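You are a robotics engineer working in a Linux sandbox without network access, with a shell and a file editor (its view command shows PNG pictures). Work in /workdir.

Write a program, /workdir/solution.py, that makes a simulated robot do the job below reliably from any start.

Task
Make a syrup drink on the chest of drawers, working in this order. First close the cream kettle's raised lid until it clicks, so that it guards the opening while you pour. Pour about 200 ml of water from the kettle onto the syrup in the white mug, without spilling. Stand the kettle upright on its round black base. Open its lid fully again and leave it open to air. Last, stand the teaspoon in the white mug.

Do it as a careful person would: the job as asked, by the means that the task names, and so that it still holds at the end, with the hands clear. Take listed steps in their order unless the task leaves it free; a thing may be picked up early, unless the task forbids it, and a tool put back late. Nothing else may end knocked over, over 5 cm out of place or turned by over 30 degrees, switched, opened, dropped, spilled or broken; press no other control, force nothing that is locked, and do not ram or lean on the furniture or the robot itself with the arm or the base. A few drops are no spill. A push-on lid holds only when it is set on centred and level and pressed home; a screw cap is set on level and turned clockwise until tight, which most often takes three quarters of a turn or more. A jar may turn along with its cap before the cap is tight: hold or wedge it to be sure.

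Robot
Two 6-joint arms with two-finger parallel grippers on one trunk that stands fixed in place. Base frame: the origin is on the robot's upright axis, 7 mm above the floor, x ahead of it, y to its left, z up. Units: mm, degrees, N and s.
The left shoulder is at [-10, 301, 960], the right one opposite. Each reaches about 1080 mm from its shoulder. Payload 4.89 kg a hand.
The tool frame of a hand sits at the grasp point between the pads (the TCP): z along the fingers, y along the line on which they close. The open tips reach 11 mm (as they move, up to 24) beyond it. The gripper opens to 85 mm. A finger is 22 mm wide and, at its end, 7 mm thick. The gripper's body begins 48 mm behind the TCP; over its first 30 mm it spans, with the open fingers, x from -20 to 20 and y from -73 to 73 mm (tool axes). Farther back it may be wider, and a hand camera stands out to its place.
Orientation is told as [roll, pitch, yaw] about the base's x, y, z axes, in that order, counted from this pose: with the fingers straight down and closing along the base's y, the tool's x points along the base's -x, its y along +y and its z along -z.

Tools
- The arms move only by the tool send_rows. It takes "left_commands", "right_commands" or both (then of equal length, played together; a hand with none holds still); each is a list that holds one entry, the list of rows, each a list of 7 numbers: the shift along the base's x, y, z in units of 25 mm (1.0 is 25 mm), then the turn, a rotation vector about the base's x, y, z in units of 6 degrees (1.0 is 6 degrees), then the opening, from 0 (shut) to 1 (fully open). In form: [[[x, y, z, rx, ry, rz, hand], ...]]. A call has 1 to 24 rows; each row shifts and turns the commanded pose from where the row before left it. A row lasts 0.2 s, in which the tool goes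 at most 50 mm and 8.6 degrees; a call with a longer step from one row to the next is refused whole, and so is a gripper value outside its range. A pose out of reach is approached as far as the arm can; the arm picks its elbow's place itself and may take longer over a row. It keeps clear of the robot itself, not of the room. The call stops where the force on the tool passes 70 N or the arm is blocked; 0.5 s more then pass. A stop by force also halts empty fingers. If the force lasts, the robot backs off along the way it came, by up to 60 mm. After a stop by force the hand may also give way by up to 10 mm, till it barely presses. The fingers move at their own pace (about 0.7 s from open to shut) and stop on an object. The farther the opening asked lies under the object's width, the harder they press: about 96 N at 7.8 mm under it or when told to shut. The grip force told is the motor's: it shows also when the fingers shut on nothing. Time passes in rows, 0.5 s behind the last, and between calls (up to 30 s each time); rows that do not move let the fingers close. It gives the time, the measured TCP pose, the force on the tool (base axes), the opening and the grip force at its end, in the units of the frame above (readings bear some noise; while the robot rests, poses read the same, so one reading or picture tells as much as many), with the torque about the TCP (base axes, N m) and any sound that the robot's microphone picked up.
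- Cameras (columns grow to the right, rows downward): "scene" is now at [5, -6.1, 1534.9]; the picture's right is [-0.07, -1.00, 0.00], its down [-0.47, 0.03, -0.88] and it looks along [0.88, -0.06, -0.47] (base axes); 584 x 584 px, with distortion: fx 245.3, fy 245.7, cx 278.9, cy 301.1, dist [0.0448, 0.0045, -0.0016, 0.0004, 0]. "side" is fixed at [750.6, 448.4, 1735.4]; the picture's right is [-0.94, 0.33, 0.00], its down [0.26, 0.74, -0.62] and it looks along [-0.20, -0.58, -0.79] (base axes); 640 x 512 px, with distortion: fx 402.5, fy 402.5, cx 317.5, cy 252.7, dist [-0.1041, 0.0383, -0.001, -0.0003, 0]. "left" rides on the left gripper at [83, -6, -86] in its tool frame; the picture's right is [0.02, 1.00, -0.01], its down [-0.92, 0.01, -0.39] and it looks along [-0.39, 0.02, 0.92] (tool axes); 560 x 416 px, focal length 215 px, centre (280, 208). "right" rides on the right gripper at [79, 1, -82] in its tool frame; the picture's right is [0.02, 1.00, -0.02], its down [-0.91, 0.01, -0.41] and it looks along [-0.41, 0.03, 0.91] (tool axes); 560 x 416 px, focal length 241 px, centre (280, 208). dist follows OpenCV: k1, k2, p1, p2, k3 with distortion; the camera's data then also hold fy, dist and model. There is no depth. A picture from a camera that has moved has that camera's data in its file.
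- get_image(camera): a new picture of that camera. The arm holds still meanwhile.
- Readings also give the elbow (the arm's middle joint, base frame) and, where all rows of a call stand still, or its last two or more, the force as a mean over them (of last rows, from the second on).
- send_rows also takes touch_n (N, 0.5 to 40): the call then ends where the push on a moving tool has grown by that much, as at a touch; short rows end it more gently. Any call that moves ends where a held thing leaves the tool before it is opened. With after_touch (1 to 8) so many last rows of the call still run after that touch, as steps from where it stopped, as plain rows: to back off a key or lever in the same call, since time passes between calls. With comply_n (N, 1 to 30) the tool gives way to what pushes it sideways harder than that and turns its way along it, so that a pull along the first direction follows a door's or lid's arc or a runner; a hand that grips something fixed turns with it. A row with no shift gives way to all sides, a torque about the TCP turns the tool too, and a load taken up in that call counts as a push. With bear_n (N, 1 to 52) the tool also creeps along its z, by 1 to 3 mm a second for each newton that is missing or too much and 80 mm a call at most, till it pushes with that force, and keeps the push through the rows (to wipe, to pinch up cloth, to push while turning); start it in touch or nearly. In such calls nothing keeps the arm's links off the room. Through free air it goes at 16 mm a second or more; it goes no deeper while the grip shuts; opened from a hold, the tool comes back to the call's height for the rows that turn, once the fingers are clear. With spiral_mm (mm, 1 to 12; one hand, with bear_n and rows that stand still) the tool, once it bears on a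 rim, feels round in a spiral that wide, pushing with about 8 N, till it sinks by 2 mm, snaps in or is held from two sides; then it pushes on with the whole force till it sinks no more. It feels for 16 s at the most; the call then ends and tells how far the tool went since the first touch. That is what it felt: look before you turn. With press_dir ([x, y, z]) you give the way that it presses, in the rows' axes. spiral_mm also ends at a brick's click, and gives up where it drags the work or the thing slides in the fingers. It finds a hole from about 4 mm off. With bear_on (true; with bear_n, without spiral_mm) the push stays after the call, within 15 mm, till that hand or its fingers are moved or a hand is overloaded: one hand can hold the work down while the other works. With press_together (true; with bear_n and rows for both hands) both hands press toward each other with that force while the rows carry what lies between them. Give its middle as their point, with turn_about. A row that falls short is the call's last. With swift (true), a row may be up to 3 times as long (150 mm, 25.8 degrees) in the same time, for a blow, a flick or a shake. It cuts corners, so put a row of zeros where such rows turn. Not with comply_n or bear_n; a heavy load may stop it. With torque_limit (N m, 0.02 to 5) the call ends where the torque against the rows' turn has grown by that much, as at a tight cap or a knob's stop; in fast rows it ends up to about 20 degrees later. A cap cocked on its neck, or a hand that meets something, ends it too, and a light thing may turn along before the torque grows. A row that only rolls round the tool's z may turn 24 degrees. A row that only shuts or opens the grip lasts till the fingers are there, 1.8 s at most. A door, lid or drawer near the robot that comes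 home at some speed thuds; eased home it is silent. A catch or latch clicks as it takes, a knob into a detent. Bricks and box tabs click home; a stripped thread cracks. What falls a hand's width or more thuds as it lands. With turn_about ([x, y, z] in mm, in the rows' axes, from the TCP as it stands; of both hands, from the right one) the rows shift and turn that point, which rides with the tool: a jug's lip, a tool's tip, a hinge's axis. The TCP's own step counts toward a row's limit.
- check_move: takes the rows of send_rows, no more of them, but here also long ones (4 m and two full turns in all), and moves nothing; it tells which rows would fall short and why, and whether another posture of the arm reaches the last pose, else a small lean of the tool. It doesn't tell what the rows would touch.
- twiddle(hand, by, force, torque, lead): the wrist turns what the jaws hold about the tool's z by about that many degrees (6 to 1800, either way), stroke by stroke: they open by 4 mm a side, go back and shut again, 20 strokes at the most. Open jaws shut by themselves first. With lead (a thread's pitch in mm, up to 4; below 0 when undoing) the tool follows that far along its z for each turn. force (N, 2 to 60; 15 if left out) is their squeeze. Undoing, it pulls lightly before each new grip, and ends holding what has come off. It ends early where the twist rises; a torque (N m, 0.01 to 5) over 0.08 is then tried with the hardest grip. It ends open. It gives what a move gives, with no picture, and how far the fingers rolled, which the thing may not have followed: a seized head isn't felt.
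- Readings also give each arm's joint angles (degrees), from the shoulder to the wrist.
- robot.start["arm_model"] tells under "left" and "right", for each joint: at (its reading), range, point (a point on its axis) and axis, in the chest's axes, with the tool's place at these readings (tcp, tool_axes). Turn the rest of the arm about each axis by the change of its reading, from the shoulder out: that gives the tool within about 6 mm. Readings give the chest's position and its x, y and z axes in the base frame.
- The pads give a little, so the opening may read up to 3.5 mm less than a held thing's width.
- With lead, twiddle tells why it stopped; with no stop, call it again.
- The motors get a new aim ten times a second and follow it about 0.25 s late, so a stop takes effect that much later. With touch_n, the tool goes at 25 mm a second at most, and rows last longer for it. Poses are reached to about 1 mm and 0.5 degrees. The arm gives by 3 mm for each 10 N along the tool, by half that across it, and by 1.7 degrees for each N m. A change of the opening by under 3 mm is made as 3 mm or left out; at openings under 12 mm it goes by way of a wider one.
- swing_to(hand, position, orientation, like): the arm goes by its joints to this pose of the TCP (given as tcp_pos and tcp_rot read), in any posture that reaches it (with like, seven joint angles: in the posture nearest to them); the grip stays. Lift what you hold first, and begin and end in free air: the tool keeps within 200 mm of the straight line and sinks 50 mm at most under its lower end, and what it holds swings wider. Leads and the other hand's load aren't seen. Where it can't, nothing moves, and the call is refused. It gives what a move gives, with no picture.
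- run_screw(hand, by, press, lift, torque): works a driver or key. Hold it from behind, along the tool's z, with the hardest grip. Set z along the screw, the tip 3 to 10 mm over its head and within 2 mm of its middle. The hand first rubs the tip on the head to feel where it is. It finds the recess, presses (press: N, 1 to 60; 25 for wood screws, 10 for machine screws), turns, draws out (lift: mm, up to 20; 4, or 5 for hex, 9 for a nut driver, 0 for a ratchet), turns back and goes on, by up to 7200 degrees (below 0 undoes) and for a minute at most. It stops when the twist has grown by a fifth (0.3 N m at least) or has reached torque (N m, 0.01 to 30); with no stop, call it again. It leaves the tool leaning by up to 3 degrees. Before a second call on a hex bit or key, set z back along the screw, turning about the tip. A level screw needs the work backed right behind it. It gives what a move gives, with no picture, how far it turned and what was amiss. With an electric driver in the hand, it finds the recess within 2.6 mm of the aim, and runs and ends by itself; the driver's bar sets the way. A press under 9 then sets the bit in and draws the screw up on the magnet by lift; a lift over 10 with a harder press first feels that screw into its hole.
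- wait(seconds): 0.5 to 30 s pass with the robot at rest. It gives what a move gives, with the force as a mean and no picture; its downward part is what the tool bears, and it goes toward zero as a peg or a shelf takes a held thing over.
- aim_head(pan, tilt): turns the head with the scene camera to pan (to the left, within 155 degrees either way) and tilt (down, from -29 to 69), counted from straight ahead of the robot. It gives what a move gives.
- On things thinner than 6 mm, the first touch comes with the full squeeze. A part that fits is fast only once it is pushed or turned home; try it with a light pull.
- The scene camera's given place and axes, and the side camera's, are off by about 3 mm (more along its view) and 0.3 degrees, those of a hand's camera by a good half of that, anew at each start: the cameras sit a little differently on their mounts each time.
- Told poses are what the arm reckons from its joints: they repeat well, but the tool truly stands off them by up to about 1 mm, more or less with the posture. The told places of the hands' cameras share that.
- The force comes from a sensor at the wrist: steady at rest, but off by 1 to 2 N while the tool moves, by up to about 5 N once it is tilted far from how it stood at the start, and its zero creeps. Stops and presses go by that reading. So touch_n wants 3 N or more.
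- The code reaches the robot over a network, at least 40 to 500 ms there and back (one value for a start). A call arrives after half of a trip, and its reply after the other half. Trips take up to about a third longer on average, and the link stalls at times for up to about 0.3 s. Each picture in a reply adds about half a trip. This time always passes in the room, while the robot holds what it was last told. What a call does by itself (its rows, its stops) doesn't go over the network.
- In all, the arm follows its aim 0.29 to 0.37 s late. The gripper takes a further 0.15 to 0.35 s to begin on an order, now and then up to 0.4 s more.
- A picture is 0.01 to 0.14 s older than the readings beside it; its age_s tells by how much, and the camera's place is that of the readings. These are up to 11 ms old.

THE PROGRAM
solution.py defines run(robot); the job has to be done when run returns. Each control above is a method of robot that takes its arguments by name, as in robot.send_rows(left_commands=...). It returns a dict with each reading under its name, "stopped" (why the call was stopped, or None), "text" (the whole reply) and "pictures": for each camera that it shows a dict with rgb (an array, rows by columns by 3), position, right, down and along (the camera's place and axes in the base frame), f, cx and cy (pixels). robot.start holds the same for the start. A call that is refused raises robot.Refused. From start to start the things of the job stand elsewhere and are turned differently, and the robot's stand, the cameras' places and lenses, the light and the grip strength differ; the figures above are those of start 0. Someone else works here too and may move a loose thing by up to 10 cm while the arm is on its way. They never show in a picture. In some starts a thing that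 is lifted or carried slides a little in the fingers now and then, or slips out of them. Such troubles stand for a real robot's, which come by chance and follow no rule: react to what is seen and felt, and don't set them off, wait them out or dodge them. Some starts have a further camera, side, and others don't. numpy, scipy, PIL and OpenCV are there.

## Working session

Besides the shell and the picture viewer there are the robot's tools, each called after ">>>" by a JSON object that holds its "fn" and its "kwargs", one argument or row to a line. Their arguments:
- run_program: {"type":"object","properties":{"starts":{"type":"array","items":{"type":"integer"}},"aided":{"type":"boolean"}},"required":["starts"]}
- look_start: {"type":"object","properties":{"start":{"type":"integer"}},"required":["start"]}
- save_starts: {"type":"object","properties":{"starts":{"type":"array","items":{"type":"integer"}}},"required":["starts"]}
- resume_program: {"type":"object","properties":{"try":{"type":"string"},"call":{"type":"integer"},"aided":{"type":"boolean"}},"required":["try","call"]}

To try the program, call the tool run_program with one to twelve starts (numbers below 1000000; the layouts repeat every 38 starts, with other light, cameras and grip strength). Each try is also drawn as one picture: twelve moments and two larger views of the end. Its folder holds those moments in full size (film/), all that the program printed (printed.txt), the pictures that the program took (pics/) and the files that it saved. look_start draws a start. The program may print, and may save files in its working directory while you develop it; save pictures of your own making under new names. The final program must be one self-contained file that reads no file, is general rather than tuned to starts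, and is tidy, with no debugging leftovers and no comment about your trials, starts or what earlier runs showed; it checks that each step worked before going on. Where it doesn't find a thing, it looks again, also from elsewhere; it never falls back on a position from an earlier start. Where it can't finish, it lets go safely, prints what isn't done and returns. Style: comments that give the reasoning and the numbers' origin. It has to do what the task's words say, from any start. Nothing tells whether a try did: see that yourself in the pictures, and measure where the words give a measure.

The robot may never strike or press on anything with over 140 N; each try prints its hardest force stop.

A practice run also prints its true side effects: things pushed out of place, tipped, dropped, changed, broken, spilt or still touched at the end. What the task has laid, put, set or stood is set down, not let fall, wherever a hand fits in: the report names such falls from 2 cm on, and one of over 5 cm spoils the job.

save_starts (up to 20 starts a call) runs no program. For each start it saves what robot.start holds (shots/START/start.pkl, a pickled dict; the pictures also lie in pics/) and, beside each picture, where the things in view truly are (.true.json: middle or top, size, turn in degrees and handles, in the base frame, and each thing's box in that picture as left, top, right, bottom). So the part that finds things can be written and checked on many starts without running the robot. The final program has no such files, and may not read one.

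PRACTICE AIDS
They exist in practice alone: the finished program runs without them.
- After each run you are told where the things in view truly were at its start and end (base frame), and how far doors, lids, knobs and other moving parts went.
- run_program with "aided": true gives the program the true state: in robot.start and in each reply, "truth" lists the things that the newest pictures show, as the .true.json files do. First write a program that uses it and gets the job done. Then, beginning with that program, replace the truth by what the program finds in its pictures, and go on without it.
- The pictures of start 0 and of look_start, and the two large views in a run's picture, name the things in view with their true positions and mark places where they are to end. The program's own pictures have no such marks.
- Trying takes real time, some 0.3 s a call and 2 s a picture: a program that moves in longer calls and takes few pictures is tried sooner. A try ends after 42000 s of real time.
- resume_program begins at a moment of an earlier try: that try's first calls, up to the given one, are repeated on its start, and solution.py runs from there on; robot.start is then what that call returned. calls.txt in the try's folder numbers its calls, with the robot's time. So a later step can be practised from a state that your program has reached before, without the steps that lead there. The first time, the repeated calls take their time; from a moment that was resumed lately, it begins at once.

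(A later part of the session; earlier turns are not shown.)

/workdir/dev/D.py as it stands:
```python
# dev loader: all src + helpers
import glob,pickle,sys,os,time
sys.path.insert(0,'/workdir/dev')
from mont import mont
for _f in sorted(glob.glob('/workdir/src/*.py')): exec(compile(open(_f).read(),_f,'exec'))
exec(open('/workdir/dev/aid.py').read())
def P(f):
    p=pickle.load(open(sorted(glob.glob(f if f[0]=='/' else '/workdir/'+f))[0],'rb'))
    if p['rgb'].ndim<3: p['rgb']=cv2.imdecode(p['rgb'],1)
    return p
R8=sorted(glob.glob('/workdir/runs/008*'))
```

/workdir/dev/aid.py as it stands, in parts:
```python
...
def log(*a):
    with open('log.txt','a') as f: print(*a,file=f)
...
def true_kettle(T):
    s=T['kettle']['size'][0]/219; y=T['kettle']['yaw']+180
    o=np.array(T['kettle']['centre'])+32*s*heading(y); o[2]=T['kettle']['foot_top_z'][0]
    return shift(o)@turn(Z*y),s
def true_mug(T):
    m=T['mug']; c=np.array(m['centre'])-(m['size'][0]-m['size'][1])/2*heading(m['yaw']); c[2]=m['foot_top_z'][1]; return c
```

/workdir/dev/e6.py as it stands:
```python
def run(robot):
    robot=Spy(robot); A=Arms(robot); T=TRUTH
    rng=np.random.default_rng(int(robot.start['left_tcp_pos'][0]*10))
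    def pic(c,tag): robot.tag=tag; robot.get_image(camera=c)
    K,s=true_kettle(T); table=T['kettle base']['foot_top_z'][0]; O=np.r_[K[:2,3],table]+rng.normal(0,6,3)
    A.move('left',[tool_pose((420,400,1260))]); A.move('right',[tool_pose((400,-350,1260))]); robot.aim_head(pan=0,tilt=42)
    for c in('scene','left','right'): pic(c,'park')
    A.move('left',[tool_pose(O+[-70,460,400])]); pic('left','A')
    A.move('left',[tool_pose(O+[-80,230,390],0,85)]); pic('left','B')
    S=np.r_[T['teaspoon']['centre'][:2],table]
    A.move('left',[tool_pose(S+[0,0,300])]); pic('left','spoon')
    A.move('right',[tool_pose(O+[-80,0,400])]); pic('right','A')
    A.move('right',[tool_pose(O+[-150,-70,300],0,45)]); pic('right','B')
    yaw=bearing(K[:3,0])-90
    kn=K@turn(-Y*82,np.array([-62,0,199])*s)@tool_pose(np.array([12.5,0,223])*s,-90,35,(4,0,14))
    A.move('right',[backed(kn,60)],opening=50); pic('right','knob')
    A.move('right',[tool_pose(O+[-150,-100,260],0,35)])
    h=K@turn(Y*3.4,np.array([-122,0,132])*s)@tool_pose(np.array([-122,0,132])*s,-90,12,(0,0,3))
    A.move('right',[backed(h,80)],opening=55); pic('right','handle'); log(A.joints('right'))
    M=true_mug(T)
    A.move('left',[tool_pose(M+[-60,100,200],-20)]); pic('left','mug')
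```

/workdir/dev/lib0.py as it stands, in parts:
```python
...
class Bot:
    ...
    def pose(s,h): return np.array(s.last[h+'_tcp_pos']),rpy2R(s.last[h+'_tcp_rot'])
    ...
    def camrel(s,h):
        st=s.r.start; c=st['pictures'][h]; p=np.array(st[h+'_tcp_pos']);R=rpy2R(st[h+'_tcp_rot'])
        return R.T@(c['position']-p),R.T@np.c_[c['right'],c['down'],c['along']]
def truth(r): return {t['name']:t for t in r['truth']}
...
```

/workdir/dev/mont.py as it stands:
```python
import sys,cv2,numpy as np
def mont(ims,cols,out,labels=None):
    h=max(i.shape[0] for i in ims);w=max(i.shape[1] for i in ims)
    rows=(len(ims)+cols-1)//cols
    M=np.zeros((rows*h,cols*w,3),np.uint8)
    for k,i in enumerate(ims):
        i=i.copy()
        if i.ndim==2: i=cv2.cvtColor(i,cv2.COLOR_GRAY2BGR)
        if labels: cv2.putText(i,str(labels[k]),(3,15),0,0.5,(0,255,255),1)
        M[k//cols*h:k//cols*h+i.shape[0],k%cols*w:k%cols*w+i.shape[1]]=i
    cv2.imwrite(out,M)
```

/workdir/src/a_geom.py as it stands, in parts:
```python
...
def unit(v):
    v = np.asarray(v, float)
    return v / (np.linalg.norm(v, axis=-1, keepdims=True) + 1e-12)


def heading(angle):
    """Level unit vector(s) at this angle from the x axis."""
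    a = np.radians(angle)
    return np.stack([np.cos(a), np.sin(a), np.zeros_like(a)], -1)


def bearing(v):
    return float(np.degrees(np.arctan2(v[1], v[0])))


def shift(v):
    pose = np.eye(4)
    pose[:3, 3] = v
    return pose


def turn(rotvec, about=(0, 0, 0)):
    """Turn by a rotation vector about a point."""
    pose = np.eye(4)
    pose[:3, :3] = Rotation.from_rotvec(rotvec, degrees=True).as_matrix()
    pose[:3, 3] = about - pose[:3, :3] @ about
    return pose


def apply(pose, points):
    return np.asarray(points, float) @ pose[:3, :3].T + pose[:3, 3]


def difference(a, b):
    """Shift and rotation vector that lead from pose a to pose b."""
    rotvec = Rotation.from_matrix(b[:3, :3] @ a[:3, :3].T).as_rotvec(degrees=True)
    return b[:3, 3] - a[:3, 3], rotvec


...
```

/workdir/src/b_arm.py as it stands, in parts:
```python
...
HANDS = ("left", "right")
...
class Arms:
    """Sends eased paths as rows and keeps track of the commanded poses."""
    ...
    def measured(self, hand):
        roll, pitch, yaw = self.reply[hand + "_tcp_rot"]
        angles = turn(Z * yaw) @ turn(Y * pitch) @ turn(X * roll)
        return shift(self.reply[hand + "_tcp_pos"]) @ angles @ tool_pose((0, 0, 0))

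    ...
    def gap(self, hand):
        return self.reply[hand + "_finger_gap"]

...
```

View /tmp/a.png

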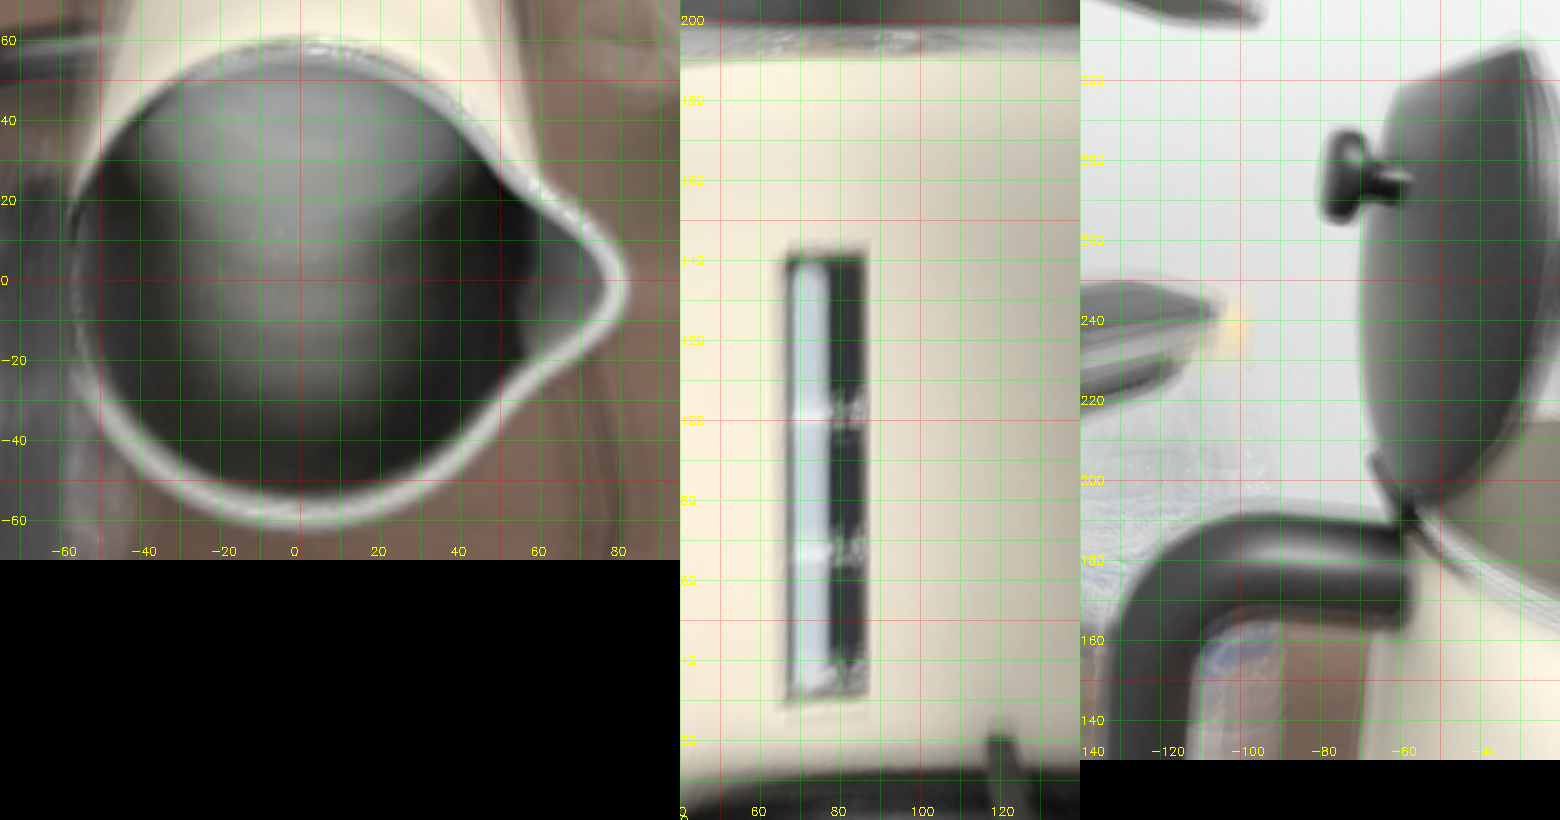

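```bash
cd /workdir && cat > src/c_view.py <<'E'
# ---------------------------------------------------------------------------
# Pictures. A thing is first searched for by trying its pattern at many places,
# then measured by fitting its outline to the edges in all views at once.
# ---------------------------------------------------------------------------

CAMERAS = ("left", "right", "scene")
# The stated errors of each camera's place (mm) and axes (degrees).
CAMERA_DOUBT = np.repeat([[1.7, 0.17], [1.7, 0.17], [3.5, 0.3]], 3, axis=1)


def hidden(points, eye, balls):
    """Whether a ball lies on the line of sight to each point."""
    covered = np.zeros(points.shape[:-1], bool)
    rays, distance = unit(points - eye), np.linalg.norm(points - eye, axis=-1)
    for ball in balls:
        centre = ball[:3] - eye
        along = rays @ centre
        covered |= (along > 0) & (along < distance) & (centre @ centre - along**2 < ball[3]**2)
    return covered


class View:
    """A picture with its camera and what of the robot stands in its way:
    balls, and for a hand's camera the pose and opening of its own gripper."""

    def __init__(self, camera, picture, balls, tool=None, opening=0.0):
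        self.camera, self.balls, self.tool, self.opening = camera, balls, tool, opening
        self.eye = np.array(picture["position"], float)
        self.axes = np.array([picture["right"], picture["down"], picture["along"]], float)
        self.focal = np.array([picture["f"], picture.get("fy", picture["f"])])
        self.centre = np.array([picture["cx"], picture["cy"]]) - 0.5  # as array indices
        self.lens = picture.get("dist", np.zeros(5))
        rgb = cv2.GaussianBlur(np.asarray(picture["rgb"], np.float32), (0, 0), 0.6)
        self.grey = rgb.mean(axis=2)
        # Differences of logarithms depend neither on the light nor on the colour cast.
        self.tone = np.log(rgb + 8)
        self.light = self.tone.mean(axis=2)

    def pixel_size(self, points):
        return np.linalg.norm(points - self.eye, axis=-1) / self.focal[0]

    def project(self, points):
        local = (points - self.eye) @ self.axes.T
        x, y = np.moveaxis(local[..., :2] / np.maximum(local[..., 2:], 1.0), -1, 0)
        k1, k2, p1, p2, k3 = self.lens
        r = np.minimum(x * x + y * y, 4.0)
        gain = 1 + r * (k1 + r * (k2 + r * k3)) + 2 * p1 * y + 2 * p2 * x
        return np.stack([x * gain + p2 * r, y * gain + p1 * r], -1) * self.focal + self.centre

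    def sees(self, points):
        pixels = self.project(points)
        seen = np.all((pixels > 2) & (pixels < np.array(self.grey.shape[::-1]) - 3), axis=-1)
        if self.tool is not None:
            # Where the line of sight crosses the near and the far face of the fingers.
            eye, points_here = (apply(np.linalg.inv(self.tool), p) for p in (self.eye, points))
            rays = (points_here - eye) / np.maximum(eye[0] - points_here[..., :1], 1e-3)
            for face in (14, -14):
                _, y, z = np.moveaxis(eye + rays * (eye[0] - face), -1, 0)
                outside = np.abs(y) - self.opening / 2
                seen &= (z > 26) | ((z > -42) & (outside < -2)) | (outside > 12 + np.maximum(0, -5 - z) * 2.5)
        return seen & ~hidden(points, self.eye, self.balls)

    def sample(self, image, points):
        """The image's values at a table (rows by columns) of points."""
        pixels = np.clip(self.project(points), -1e4, 1e4).astype(np.float32)
        blocks = np.array_split(pixels, len(pixels) // 30000 + 1)  # OpenCV's size limit
        return np.concatenate([cv2.remap(image, block, None, cv2.INTER_LINEAR, borderMode=cv2.BORDER_REPLICATE)
                               for block in blocks])

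    def pattern(self, image, places, spots):
        """The image's values at spots (towards the camera, sideways, up) round each place."""
        towards = unit((self.eye - places) * (1, 1, 0))
        axes = np.stack([towards, np.cross(Z, towards), np.broadcast_to(Z, towards.shape)], axis=1)
        return self.sample(image, places[:, None] + spots @ axes)

    def edges(self, points, brighter, reach):
        """How far off each point the nearest strong step towards `brighter` lies, and its contrast."""
        size = self.pixel_size(points)[:, None]
        share = np.linspace(-1, 1, 41)
        reach = np.maximum(reach, 2.5 * size)
        half = np.maximum(0.8 * size, reach / 20)
        dark, bright = (self.sample(self.grey, points[:, None] + (reach * share + side)[..., None] * brighter[:, None])
                        for side in (-half, half))
        best = np.argmax((bright - dark) * (1 - 0.4 * share**2), axis=1)
        contrast = np.log((bright + 8) / (dark + 8))[np.arange(len(points)), best]
        return reach[:, 0] * share[best], np.where(np.abs(share[best]) < 1, contrast, 0)


def grid(*ranges):
    return np.stack(np.meshgrid(*ranges, indexing="ij"), -1).astype(float)


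def ring(radius, height, angles):
    return np.asarray(radius)[..., None] * heading(np.asarray(angles, float)) + np.asarray(height)[..., None] * Z


def edge(points, brighter, shown=True):
    """Outline rows: point, direction of the edge, direction to its brighter side."""
    rows = np.c_[points, np.gradient(points, axis=0), np.broadcast_to(brighter, points.shape)]
    return rows[np.broadcast_to(shown, len(rows))]


def flanks(centres, radii, eye, light):
    """The two outlines of a light or dark round body, as seen from the eye."""
    steps = np.gradient(centres, axis=0)
    along, radii = unit(steps), np.broadcast_to(radii, len(centres))
    slope = np.gradient(radii) / np.linalg.norm(steps, axis=1)
    height = np.sum((eye - centres) * along, axis=1)
    level = eye - centres - height[:, None] * along
    cos = np.clip((radii + slope * height) / np.linalg.norm(level, axis=1), -1, 1)[:, None]
    outwards = [cos * unit(level) + side * np.sqrt(1 - cos**2) * np.cross(along, unit(level)) for side in (-1, 1)]
    return np.vstack([edge(centres + radii[:, None] * out, -out if light else out, np.abs(cos[:, 0]) < 0.9)
                      for out in outwards])


class Thing:
    """A pose and a scale for a shape whose outline(eye) is known at scale 1."""

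    def __init__(self, outline, pose, scale):
        self.outline, self.pose, self.scale = outline, pose, scale
        self.match = 0.0

    @property
    def place(self):
        return self.pose[:3, 3]

    @property
    def yaw(self):
        return bearing(self.pose[:3, 0])

    @property
    def tilt(self):
        return float(np.degrees(np.arccos(min(self.pose[2, 2], 1.0))))

    def at(self, points):
        return apply(self.pose, np.asarray(points, float) * self.scale)

    def moved(self, pose):
        return Thing(self.outline, pose, self.scale)

    def seen_edges(self, view):
        """Points of the outline in sight, with the direction across it to the brighter side."""
        rows = self.outline(apply(np.linalg.inv(self.pose), view.eye) / self.scale)
        rows = rows[view.sees(self.at(rows[:, :3]))]
        points, along, brighter = self.at(rows[:, :3]), *(rows[:, i:i + 3] @ self.pose[:3, :3].T for i in (3, 6))
        across = unit(np.cross(along, points - view.eye))
        return points, across * np.sign(np.sum(across * brighter, axis=1))[:, None]

    def contrast(self, views, reach):
        """The mean step in brightness across the outline, as it stands."""
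        steps = [np.zeros(5)]
        for view in views:
            points, brighter = self.seen_edges(view)
            if len(points):
                sides = view.sample(view.light, points[:, None] + brighter[:, None] * [[-reach], [reach]])
                steps.append(np.clip(sides[:, 1] - sides[:, 0], -0.6, 0.6))
        return np.concatenate(steps).mean()

    def fitted(self, views, freedom, reaches=(14, 9, 6, 4, 2.5, 2)):
        """The thing moved onto the edges. `freedom` tells how far its place, turn
        and scale may be off. The cameras' errors are solved for as well, which
        weighs the views fairly. `match` is the share of the outline found."""
        thing = self.moved(self.pose)
        doubt = np.r_[freedom, CAMERA_DOUBT.ravel()] + 1e-6
        total = np.zeros(len(doubt))
        for reach in reaches:
            normal, right_side, hits = np.diag(doubt**-2), -total / doubt**2, [np.zeros(5)]
            for view in views:
                points, across = thing.seen_edges(view)
                if len(points) == 0:
                    continue
                arm, first = points - thing.place, 7 + 6 * CAMERAS.index(view.camera)
                slopes = np.zeros((len(points), len(doubt)))
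                slopes[:, :7] = np.c_[across, np.radians(np.cross(arm, across)), np.sum(arm * across, axis=1)]
                slopes[:, first:first + 6] = np.c_[across @ view.axes.T,
                                                   np.radians(np.cross(points - view.eye, across)) @ view.axes.T]
                offset, contrast = view.edges(points + across * (slopes[:, 7:] @ total[7:])[:, None], across, reach)
                noise = np.hypot(0.7 * view.pixel_size(points), 0.7)
                weight = np.clip(contrast / 0.1 - 0.5, 0, 1) / (1 + (offset / np.maximum(noise, reach / 2))**2)**2
                normal += slopes.T * (weight / noise**2) @ slopes
                right_side += slopes.T @ (weight / noise**2 * offset)
                hits.append((contrast > 0.06) & (np.abs(offset) < 1.5 * noise))
            step = np.linalg.solve(normal, right_side)
            total += step
            thing.pose = shift(step[:3]) @ turn(step[3:6], thing.place) @ thing.pose
            thing.scale *= 1 + step[6]
            thing.match = np.concatenate(hits).mean()
        return thing


E
cat > src/d_things.py <<'E'
# ---------------------------------------------------------------------------
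# The things' shapes at scale 1, measured in close pictures. All of them share
# one scale. The kettle's origin is under its foot, x points to the spout and y
# to the side with the gauge and the switch.
# ---------------------------------------------------------------------------

FOOT_HEIGHT = 16.0  # of the kettle on its base, over the chest's top
BASE_RADIUS = 89.7
RIM_HEIGHT = 194.0
LIP = np.array([82.0, 0, RIM_HEIGHT])
HINGE = np.array([-62.0, 0, 199])
KNOB = np.array([12.5, 0, 223])  # with the lid shut
LID_OPEN = 82.0
HANDLE = np.array([(-72, 0, 178), (-84, 0, 179.5), (-96, 0, 180), (-108, 0, 177), (-117, 0, 168), (-121, 0, 156),
                   (-122, 0, 140), (-122.7, 0, 124), (-123.6, 0, 108), (-124.5, 0, 92), (-125.4, 0, 76),
                   (-125.5, 0, 61), (-121, 0, 49), (-111, 0, 42), (-99, 0, 38.5), (-88, 0, 36)])
HANDLE_RADIUS = 11.0


def body_radius(height):
    return np.interp(height, (15, RIM_HEIGHT), (78, 58))


def lid_turn(angle):
    return turn(-Y * angle, HINGE)


def kettle_parts(eye):
    heights, angles = np.linspace(25, 160, 12), np.arange(-180, 180, 10.0)
    body = np.c_[heights[:, None] * Z, body_radius(heights) + 3]

    def on_body(height, angle, brighter):
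        points = ring(body_radius(height), height, angle)
        return edge(points, brighter, np.sum(unit(unit(points * (1, 1, 0)) + 0.11 * Z) * unit(eye - points), 1) > 0.2)

    def rim(angle):
        return ring(57.3 + 22.2 * np.exp(-(angle / 18)**2), RIM_HEIGHT, angle)

    handle = flanks(HANDLE, HANDLE_RADIUS, eye, light=False)
    # Of the thin steel rim only the edge towards the dark opening shows reliably.
    bead = flanks(rim(np.r_[-130:-30:12, -30:30:4, 30:135:12].astype(float)), 2.4, eye, light=True)
    inner = np.sum(np.cross(bead[:, 3:6], -bead[:, 6:]) * (eye - bead[:, :3]), axis=1) > 0
    return dict(body=flanks(body[:, :3], body_radius(heights), eye, light=True),
                band=on_body(13.0, angles, Z),
                g1=on_body(np.linspace(40, 135, 8), 87.0, -X), g2=on_body(141.5, np.linspace(78, 85, 3), Z),
                handle=handle[~hidden(handle[:, :3], eye, body)],
                rim=bead[inner & (eye[2] > RIM_HEIGHT + 40)])


def kettle_outline(eye):
    return np.vstack(list(kettle_parts(eye).values()))


def search_kettle(views):
    """A light body between a black base and a dark top, anywhere within reach."""
    places = grid(np.arange(500, 1000, 14), np.arange(-500, 500, 14), np.arange(720, 920, 16)).reshape(-1, 3)
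    body = np.vstack([ring(body_radius(height), height, (-50, -20, 20, 50)) for height in (35, 80, 125, 170)])
    dark = (ring(83, -2, np.linspace(-60, 60, 6)), ring(30, RIM_HEIGHT, np.arange(0, 360, 60)))
    score = np.zeros(len(places))
    for view in views:
        light = np.sort(view.pattern(view.light, places, body), axis=1)[:, 2:10].mean(axis=1)
        step = light - np.maximum(*(view.pattern(view.light, places, spots).mean(axis=1) for spots in dark))
        score += np.where(view.sees(places + 100 * Z), step, 0)
    place = shift(places[np.argmax(score)])
    turned = [Thing(kettle_outline, place @ turn(Z * yaw), 1.0) for yaw in range(0, 360, 15)]
    fits = [kettle.fitted(views, (20, 20, 20, 0, 0, 10, 0.02), (20, 14, 9, 6, 4)) for kettle in turned]
    return max(fits, key=lambda kettle: kettle.match)


E
cat >> dev/D.py <<'E'
class _R: pass
def V(f):
    p=P(f) if isinstance(f,str) else f; r=_R(); r.start=p['read']; A=Arms(r); c=p['cam']
    balls=np.vstack([A.balls(h) for h in HANDS if h!=c]); balls[:,3]=np.maximum(balls[:,3],16)
    v=View(c,p,balls,*((A.measured(c),A.gap(c)) if c in HANDS else ())); v.p=p; v.T=p['truth']; v.A=A; return v
def draw(v,things=(),pts=(),k=2,crop=None,g=.7):
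    im=cv2.resize((255*(v.p['rgb'][...,::-1]/255.)**g).astype('uint8'),None,fx=k,fy=k,interpolation=cv2.INTER_CUBIC); al=[]
    for P_,col in [(t.seen_edges(v)[0],(0,255,0)) for t in things]+[(p,(0,0,255)) for p in pts]:
        for q in (v.project(np.reshape(P_,(-1,3)))+.5)*k-.5:
            if abs(q).max()<5000: cv2.circle(im,tuple(np.round(q).astype(int).tolist()),1,col,-1); al.append(q)
    if crop and al:
        c=(np.min(al,0)+np.max(al,0))/2; return cv2.getRectSubPix(im,crop,tuple(np.round(c).tolist()))
    return im
def err(t,K,s):
    d,r=difference(K,t.pose); return np.r_[d,r,100*(t.scale/s-1),100*t.match]
E
cat > /tmp/t.py <<'E'
exec(open('/workdir/dev/D.py').read())
for d in R8:
    vs=[V(f) for f in sorted(glob.glob(d+'/*park.pkl'))]; K,s=true_kettle(vs[0].T); t=time.time()
    k=search_kettle(vs); t=time.time()-t
    v2=[V(d+f'/*{n}.pkl') for n in('left_B','right_A','right_B')]
    k2=k.fitted(v2,(20,20,20,0,0,10,.04))
    k3=k.fitted(vs+v2+[V(d+'/*left_A.pkl'),V(d+'/*knob.pkl')],(20,20,20,0,0,10,.04))
    print(d[-2:],round(t,1),*[err(q,K,s)[[0,1,2,5,6,7]] for q in (k,k2,k3)],k3.at(HINGE)-apply(K,HINGE*s))
E
python3 /tmp/t.py
```

```text
38 1.0 [-1.9  0.9  1.3  0.5  0.1 93.2] [-2.3  0.8  1.4  0.9  0.3 85.1] [-2.3  0.8  0.4  0.7  0.4 89.1] [-1.6  0.5  1.1]
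39 0.9 [-6.4 -1.   4.3  0.2 -1.1 88.3] [-1.  -1.4 -3.1  1.   2.2 83.6] [-1.7 -0.5 -0.9  0.6  1.1 83.2] [-1.  -1.1  1.3]
41 1.0 [-0.6 -1.2  2.6  0.3 -0.8 89.6] [-0.1 -0.2  4.1  0.7  0.1 84.2] [-1.  -1.2  2.3  0.5  0.3 87.3] [-0.4 -1.3  2.8]
43 0.9 [-1.4  1.4  3.   0.3 -0.3 90.8] [-1.4  1.7  3.1  0.9 -0.2 85.8] [-1.3  0.1  1.   0.7  0.4 86.3] [-0.6 -0.2  1.7]
44 0.9 [-0.3 -1.   0.2  0.7  0.2 84.1] [-2.   0.4  0.7  0.7  0.8 84.2] [-2.1 -0.2 -0.2  0.6  0.8 85.2] [-1.4 -0.6  1.4]
47 0.9 [ 0.2 -2.2 -4.2 -0.  -0.2 89.8] [-1.5  0.5  2.4 -0.1 -0.1 79.2] [-0.8 -1.3  0.2 -0.3  0.5 83.6] [-1.1 -1.7  1.2]
50 0.9 [-2.  -1.3  4.6  0.3 -0.5 90.7] [-1.2 -1.1  2.   1.1  0.5 84.6] [-2.1 -1.3  0.9  0.7  0.3 87.8] [-1.3 -1.5  1.6]
55 0.9 [ 1.7 -1.  -0.7  0.6  0.4 88.2] [-1.3 -0.2  2.9  0.3  0.1 88.3] [-1.7 -1.1  1.1 -0.   0.3 89.8] [-1.7 -1.3  1.7]
56 0.9 [-37.5 -13.2  38.6   0.2  -4.8  69.2] [-35.3  -7.9  37.    1.3 -11.1  38.9] [-23.  -11.6  14.4   0.5  -3.9  49.1] [-22.7  -9.1   6.6]
58 0.9 [-0.8 -1.4  2.4  0.1 -0.1 88.1] [-1.2 -0.4  2.9  0.9  0.2 86.2] [-1.9 -0.   1.1  0.7  0.3 87.2] [-1.2 -0.3  1.7]
62 1.0 [-6.3  1.5  6.4  0.3 -0.4 92. ] [-1.6  1.4  2.   0.9  0.6 85. ] [-1.9  0.6  0.3  0.6  0.8 89.3] [-1.2  0.1  1.9]
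64 0.9 [-6.7 -1.3  6.  -0.1 -0.7 91.3] [-0.9 -0.9  0.1  0.7  1.1 82.9] [-1.6 -0.3  0.6  0.3  0.7 86.1] [-1.3 -0.8  2.1]
```

```bash
cd /workdir && cat > /tmp/t.py <<'E'
exec(open('/workdir/dev/D.py').read())
for n in('left_A','left_B','left_mug','right_park','right_A','right_B','knob','handle'):
    out={}
    for d in R8:
        v=V(d+f'/*{n}.pkl'); K,s=true_kettle(v.T)
        for part in kettle_parts(np.ones(3)*300):
            t=Thing(lambda e:kettle_parts(e)[part],K,s); p,a=t.seen_edges(v)
            if len(p):
                o,c=v.edges(p,a,6); out.setdefault(part,[]).append(np.c_[apply(np.linalg.inv(K),p)/s,o,c])
    print(n,end=': ')
    for part,r in out.items():
        r=np.vstack(r); g=r[:,4]>.08; print(part,round(np.median(r[g,3]),1),int(100*g.mean()),end=' | ')
        if part=='body': prof=[np.mean(r[g&(abs(r[:,2]-z)<3),3]) for z in np.linspace(25,160,12)]
    print(np.array(prof))
ims=[]
for n in('left_B','right_A','right_B','knob','handle','scene_park'):
    v=V(R8[4]+f'/*{n}.pkl'); im=draw(v,[Thing(kettle_outline,*true_kettle(v.T))],k=1)
    G=grid(np.arange(0,560,6),np.arange(0,416,6)).reshape(-1,2); Q=v.eye+np.c_[(G-v.centre)/v.focal,np.ones(len(G))]@v.axes*900
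    for q in v.project(Q[~v.sees(Q)]).astype(int): cv2.circle(im,tuple(q.tolist()),0,(0,0,255))
    ims.append(im[:416])
mont(ims,3,'/tmp/a.png')
E
python3 /tmp/t.py 2>/dev/null
```

```text
left_A: body -1.6 97 | band 1.0 99 | g1 3.6 100 | g2 -0.5 100 | rim -1.5 100 | [-1.5 -0.2 -1.2 -0.7 -0.8 -1.5 -0.9 -1.6 -1.7 -2.1 -1.5 -0.8]
left_B: body -2.1 99 | band 0.0 100 | g1 2.4 100 | g2 -0.9 100 | handle -0.6 82 | rim -0.3 99 | [-2.1 -2.1 -1.9 -1.9 -1.9 -1.9 -1.9 -1.8 -1.9 -2.  -2.5 -2.5]
left_mug: body -1.8 94 | band 0.5 99 | g1 3.3 100 | g2 -0.6 100 | rim 2.6 100 | [-2.1 -0.6 -1.8 -0.7 -1.  -2.2 -1.  -0.4  0.1 -2.3 -3.  -3.3]
right_park: body -2.2 90 | band 1.6 94 | g1 -0.6 90 | g2 -0.3 85 | handle -0.3 98 | rim 0.0 90 | [ 0.2 -1.3 -2.1 -2.3 -2.3 -2.4 -2.3 -2.4 -2.1 -2.5 -0.2  1.5]
right_A: body -2.7 92 | band -1.2 100 | g1 0.6 98 | g2 -1.6 100 | handle -0.3 94 | rim 0.9 98 | [-2.3 -2.4 -2.5 -2.6 -2.6 -2.6 -2.6 -2.9 -2.9 -2.8 -2.7 -2.8]
right_B: body -2.4 90 | band 0.0 98 | g1 -0.4 100 | g2 0.3 100 | handle 0.0 99 | rim 1.5 99 | [-1.4 -2.  -2.2 -2.3 -2.4 -2.4 -2.5 -2.5 -2.7 -3.1 -3.4 -2.5]
knob: body -1.5 90 | g1 -1.5 92 | g2 -1.5 94 | handle 0.3 99 | rim 1.8 95 | [-1.1 -1.4 -1.7 -1.7 -1.8 -2.  -2.  -1.9 -1.9 -2.  -1.7  2.6]
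handle: body 0.6 28 | band 2.1 97 | g1 -1.8 92 | g2 3.9 92 | handle 0.3 99 | [ 3.4  4.4  5.2 -3.  -3.  -1.2 -3.2 -3.  -1.3  0.7 -1.8 -0.7]
```

View /tmp/a.png

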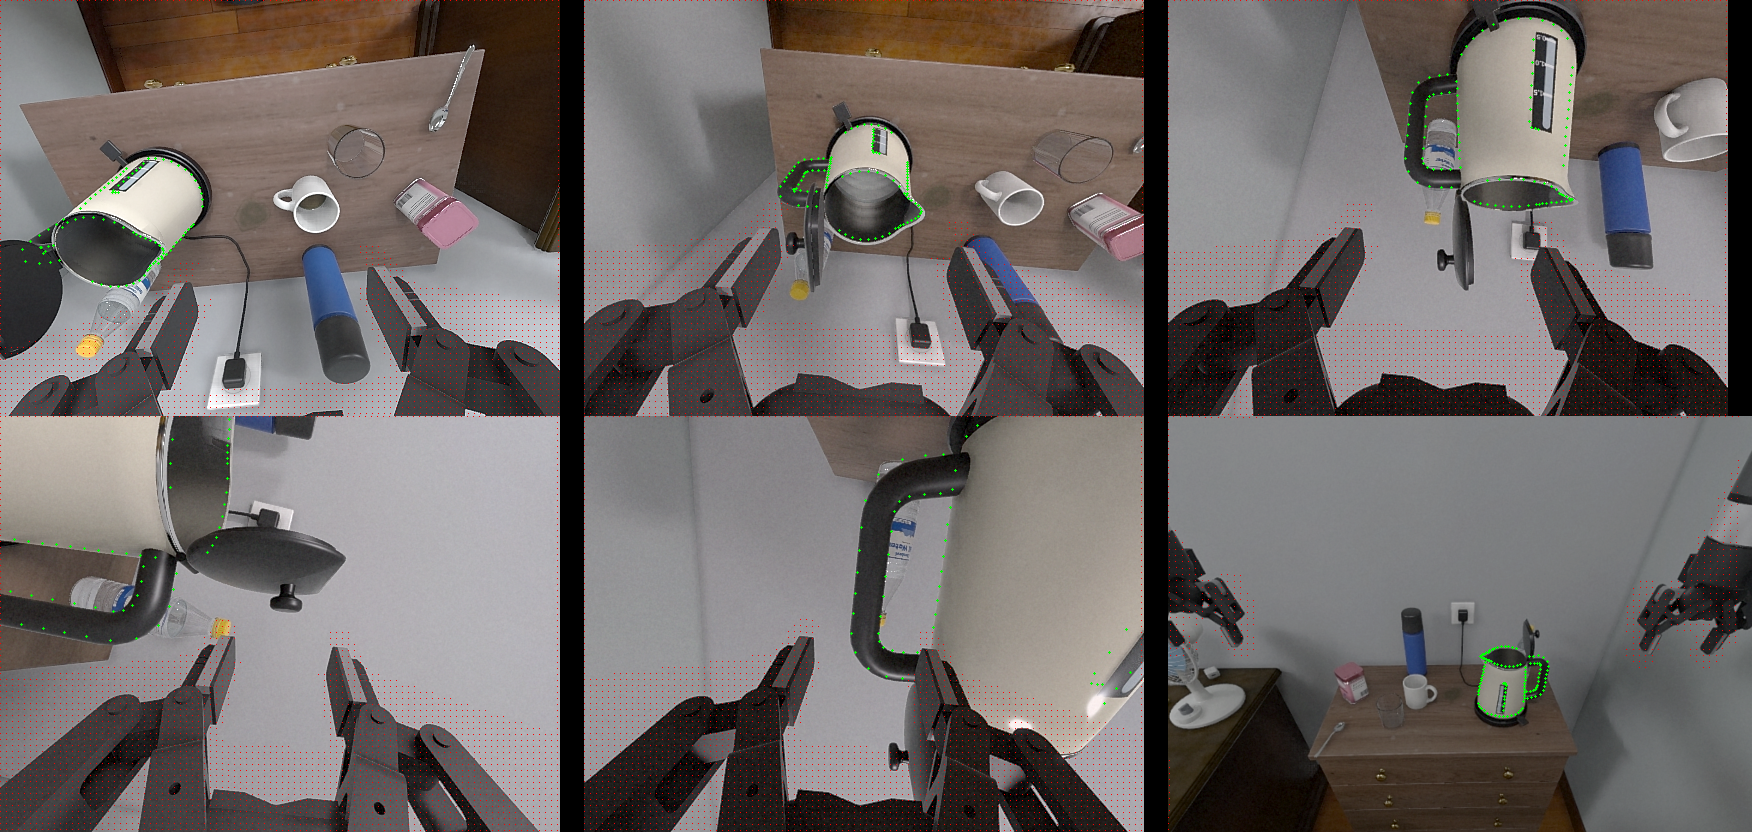

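```bash
cd /workdir && cat >> dev/D.py <<'E'
def calib(outline,q0,views,truth,reach=(5,4,3,3)):
    q=np.array(q0,float)
    for rc in reach:
        J=[];O=[];W=[]
        for v in views:
            K,s=truth(v.T); p,a=Thing(lambda e:outline(e,*q),K,s).seen_edges(v)
            if not len(p): continue
            o,c=v.edges(p,a,rc); ps=[Thing(lambda e:outline(e,*(q+d)),K,s).seen_edges(v)[0] for d in np.eye(len(q))*1e-4]
            if any(len(x)!=len(p) for x in ps): continue
            J.append(np.array([((x-p)*a).sum(1)*1e4 for x in ps]).T); O.append(o); W.append((c>.08)/(1+(o/1.5)**2))
        J=np.vstack(J);O=np.concatenate(O);W=np.concatenate(W); q+=np.linalg.solve(J.T*W@J+np.eye(len(q)),J.T@(W*O))
    print(q,'mad',round(np.median(abs(O[W>0])),2),'found',round((W>0).mean(),2)); return q
E
cat > /tmp/t.py <<'E'
exec(open('/workdir/dev/D.py').read())
vs=[V(d+f'/*{n}.pkl') for n in('left_A','left_B','left_mug','right_A','right_B','knob','handle','spoon') for d in R8]
def fac(points,eye): return np.sum(unit(unit(points*(1,1,0))+.11*Z)*unit(eye-points),1)>.2
h=np.linspace(25,160,12)
calib(lambda e,a,b,c:flanks(h[:,None]*Z,np.interp(h,(25,90,160),(a,b,c)),e,True),(78,71,64),vs,true_kettle)
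calib(lambda e,r,z:(lambda p:edge(p,Z,fac(p,e)))(ring(r,z,np.arange(0,360,10))),(77,13),vs,true_kettle)
z=np.linspace(40,135,8); br=lambda z:np.interp(z,(25,160),(79,64.3))
calib(lambda e,dr,a,top:np.vstack([(lambda p:edge(p,-X,fac(p,e)))(ring(br(z)+dr,z,a)),(lambda p:edge(p,Z,fac(p,e)))(ring(br(top)+dr,top,np.linspace(78,85,3)))]),(1,87,142),vs,true_kettle)
def rim(eye,r,b,w,z,t,dz):
    an=np.r_[-130:-30:12,-30:30:4,30:135:12].astype(float); g=np.exp(-(an/w)**2); bead=flanks(ring(r+b*g,z+dz*g,an),t,eye,True)
    return bead[(np.sum(np.cross(bead[:,3:6],-bead[:,6:])*(eye-bead[:,:3]),axis=1)>0)&(eye[2]>234)]
calib(rim,(57.3,22.2,18,194,2.4,0),vs,true_kettle)
calib(lambda e,r,dx,dz:flanks(HANDLE+[dx,0,dz],r,e,False),(11,0,0),[v for v in vs if v.camera=='right'],true_kettle)
tm=lambda T:(shift(np.r_[true_mug(T)[:2],T['mug']['foot_top_z'][0]])@turn(Z*T['mug']['yaw']),true_kettle(T)[1])
ms=[v for v in vs if v.eye[2]>1100]; print('mug')
h=np.linspace(12,85,7); an=np.arange(0,360,10.)
calib(lambda e,a,b:flanks(h[:,None]*Z,np.interp(h,(12,85),(a,b)),e,True),(39,39),ms,tm)
calib(lambda e,r,z:edge(ring(r,z,an),Z,heading(an)@e>60),(37,3),ms,tm)
calib(lambda e,r,z:edge(ring(r,z,an),-heading(an),heading(an)@e<25),(39,94),ms,tm)
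calib(lambda e,r,z:edge(ring(r,z,an),heading(an),heading(an)@e>25),(35,94),ms,tm)
def syr(e,r,z):
    p=ring(r,z,an); q=p+(e-p)*((95-z)/(e[2]-z)); return edge(p,heading(an),np.hypot(q[:,0],q[:,1])<30)
calib(syr,(34,14),ms,tm)
print('base'); tb=lambda T:(true_kettle(T)[0]@shift(-Z*(T['kettle']['foot_top_z'][0]-T['kettle base']['foot_top_z'][0])),true_kettle(T)[1])
calib(lambda e,r,z:edge(ring(r,z,an),heading(an),heading(an)@e>120),(89,1),vs,tb)
ims=[]
for v in vs:
    K,s=tm(v.T); e=unit(apply(np.linalg.inv(K),v.eye))
    if abs(e[1])>.55 and v.sees(K[None,:3,3])[0] and v.sees(K[None,:3,3]+95*Z)[0]:
        G=grid(np.arange(110,-10,-.33),np.arange(-50,100,.33)); ims.append(v.sample(np.exp(v.tone),apply(K,s*np.stack([G[...,1],G[...,0]*0,G[...,0]],-1))))
im=np.mean(ims,0); im=(im/im.max()*255).astype('uint8')[...,::-1].copy(); im[::30]//=2; im[:,::30]//=2
sp=[]
for d in R8:
    v=V(d+'/*spoon.pkl'); t=v.T['teaspoon']; K=shift(t['centre'])@turn(Z*t['yaw']); s=true_kettle(v.T)[1]
    G=grid(np.arange(-20,20,.33),np.arange(-80,80,.33)); sp.append(np.clip(v.sample(v.p['rgb'].astype('f'),apply(K,s*np.stack([G[...,1],G[...,0],G[...,0]*0],-1)))*1.4,0,255).astype('uint8')[...,::-1])
mont(sp,3,'/tmp/b.png'); b=cv2.imread('/tmp/b.png'); cv2.imwrite('/tmp/a.png',np.hstack([np.pad(im,((0,len(b)-len(im)),(0,0),(0,0))),b]))
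E
python3 /tmp/t.py
```

```text
[79.  71.9 64.6] mad 1.02 found 0.87
[79.2 16.4] mad 0.9 found 0.97
[  0.9  87.6 144.6] mad 0.89 found 0.99
[ 56.   19.8  17.  194.8   0.4   1.2] mad 0.97 found 0.97
[11.  -0.3  0.5] mad 1.2 found 0.93
mug
[38.6 39.5] mad 1.16 found 0.97
[37.9  4.5] mad 1.43 found 0.96
[39.8 94.9] mad 1.21 found 0.99
[35.9 95.1] mad 1.17 found 0.99
[34. 12.] mad 1.36 found 1.0
base
[88.7 -0.5] mad 1.16 found 0.91
```

View /tmp/a.png

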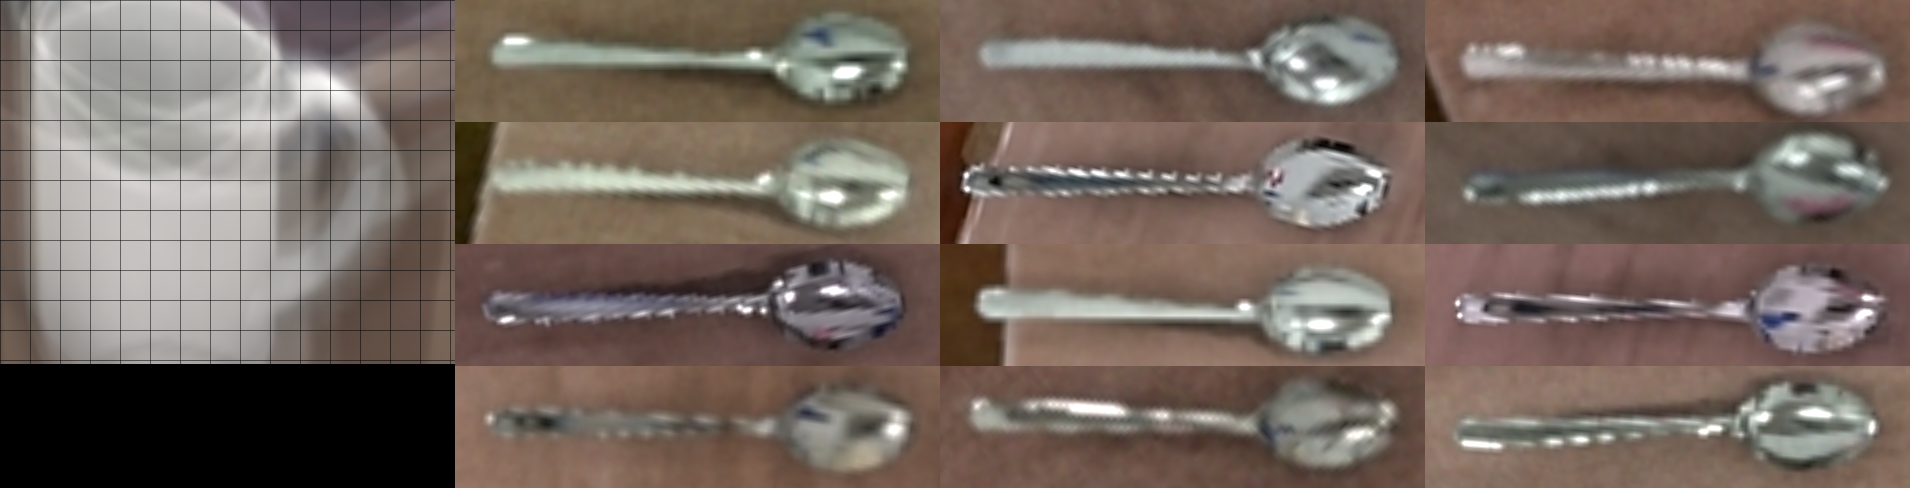

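```bash
cd /workdir && cat > /tmp/t.py <<'E'
exec(open('/workdir/dev/D.py').read())
def line(views,origin,yaw,distances,span):
    out=heading(yaw); points=origin+grid(distances,span)@[out,np.cross(Z,out)]; total,count=0,10
    for view in views:
        step=view.sample(view.tone,points+1.2*view.pixel_size(points)[...,None]*out)-view.sample(view.tone,points-1.2*view.pixel_size(points)[...,None]*out); seen=view.sees(points)
        total+=np.sum(np.tanh(np.linalg.norm(step,axis=2)/.5)*seen,1); count+=seen.sum(1)
    sc=total/count; i=np.argmax(sc); return sc[i],yaw,distances[i]
for d in R8:
    vs=[V(d+f'/*{n}.pkl') for n in('left_A','left_B','right_A')]; K,s=true_kettle(vs[0].T); o=K[:3,3]-16*s*Z; t=time.time()
    f=max(line(vs,o,y,np.arange(110,340,2),np.arange(-500,150,25)) for y in np.arange(160,200,.5)); y=f[1]-180
    b=line(vs,o,y,np.arange(110,340,2),np.arange(-150,500,25)); l=line(vs,o,y+90,np.arange(400,750,2),np.arange(-200,150,15)); r=line(vs,o,y-90,np.arange(120,400,2),np.arange(-150,200,15))
    w=[line([V(d+f'/*{c}_park.pkl')],np.r_[o[:2],80],y-90,np.arange(300,800,2),np.arange(-900,-300,25)) for c in('right','scene')]
    T=V(d+'/*left_mug.pkl').T; F=np.linalg.inv(shift(o)@turn(Z*y))
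    print(d[-2:],round(time.time()-t,1),y,round(bearing(K[:3,0])-90),np.array([f[0],b[0],l[0],r[0],w[0][0],w[1][0]])*10,np.array([f[2],r[2],f[2]+b[2],l[2]+r[2],w[0][2]-r[2],w[1][2]-r[2]])/s,(apply(F,T['kettle base plug']['centre'])[0]-b[2]).round(),apply(F,T['water bottle']['centre'])/s if 'water bottle' in T else '')
print(T['water bottle'],T['top chest drawer'])
E
python3 /tmp/t.py
```

```text
38 0.5 -6.5 -7 [8.2 6.  7.  4.3 6.3 4.4] [187.1 205.6 446.2 795.8 250.9 222.1] 9.0 [ 170.9 -108.7  106.5]
39 0.5 3.0 3 [7.6 6.1 6.7 3.7 6.7 4.2] [193.4 207.2 451.8 799.1 258.5 266.4] 10.0 [ 147.9 -130.6  106.8]
41 0.5 2.0 2 [8.  6.7 6.5 4.7 6.3 4.3] [186. 206. 450. 798. 256. 266.] 4.0 [ 157.7 -128.6  107. ]
43 0.5 -5.5 -6 [8.3 6.6 6.7 4.6 5.  3.8] [185.5 203.2 445.9 793.1 256.5 209.1] 9.0 [ 153.5 -126.2  105.8]
44 0.5 1.0 1 [8.  4.7 5.8 3.8 5.8 3.8] [188. 208. 446. 800. 252. 254.] 10.0 [ 177.8 -103.1  106. ]
47 0.5 4.5 5 [7.6 5.4 6.8 3.2 6.8 4.4] [186. 204. 444. 794. 258. 268.] 10.0 [ 174.2 -103.9  106. ]
50 0.5 2.5 2 [8.4 6.1 7.1 4.4 6.3 3.8] [187.4 207.8 450.2 796.5 248.5 264.8] 5.0 [ 163.1 -144.1  106.7]
55 0.5 -0.5 0 [8.  5.1 6.4 3.8 5.9 4.1] [185.1 207.7 446.2 797.9 252.9 259.1] 6.0 [ 184.2 -134.2  106.5]
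56 0.5 5.5 6 [7.5 6.2 6.5 3.9 6.5 4.3] [188.6 208.2 451.7 801.4 249.4 269.1] 5.0 [ 205.7 -102.1  106.3]
58 0.5 -4.5 -5 [7.9 5.5 6.7 4.7 5.2 4.7] [186. 208. 448. 798. 248. 298.] 7.0 [211.7 -99.6 106. ]
62 0.5 -1.5 -2 [8.1 6.9 6.  3.6 6.2 4.4] [188.6 204.3 447.8 795.5 247.5 208.2] 11.0 [ 177.2 -167.8  106.3]
64 0.5 -7.0 -7 [8.3 6.1 6.  4.5 6.  4.9] [186.9 208.3 449.7 800.1 253.1 270.6] 6.0 [ 218.3 -165.   106.5]
{'name': 'water bottle', 'centre': [986.0, -447.0, 936.0], 'size': [66.0, 66.0, 219.0], 'yaw': -108.0, 'tilt': 0, 'foot_top_z': [826.0, 1046.0]} {'name': 'top chest drawer', 'centre': [780.0, -52.0, 702.0], 'handles': [[630.0, 175.0, 721.0], [580.0, -236.0, 721.0]], 'moves': 'slides', 'axis': [-0.99, 0.12, 0.0], 'now': 0.0, 'shut_open': [0.0, 353.0]}
```

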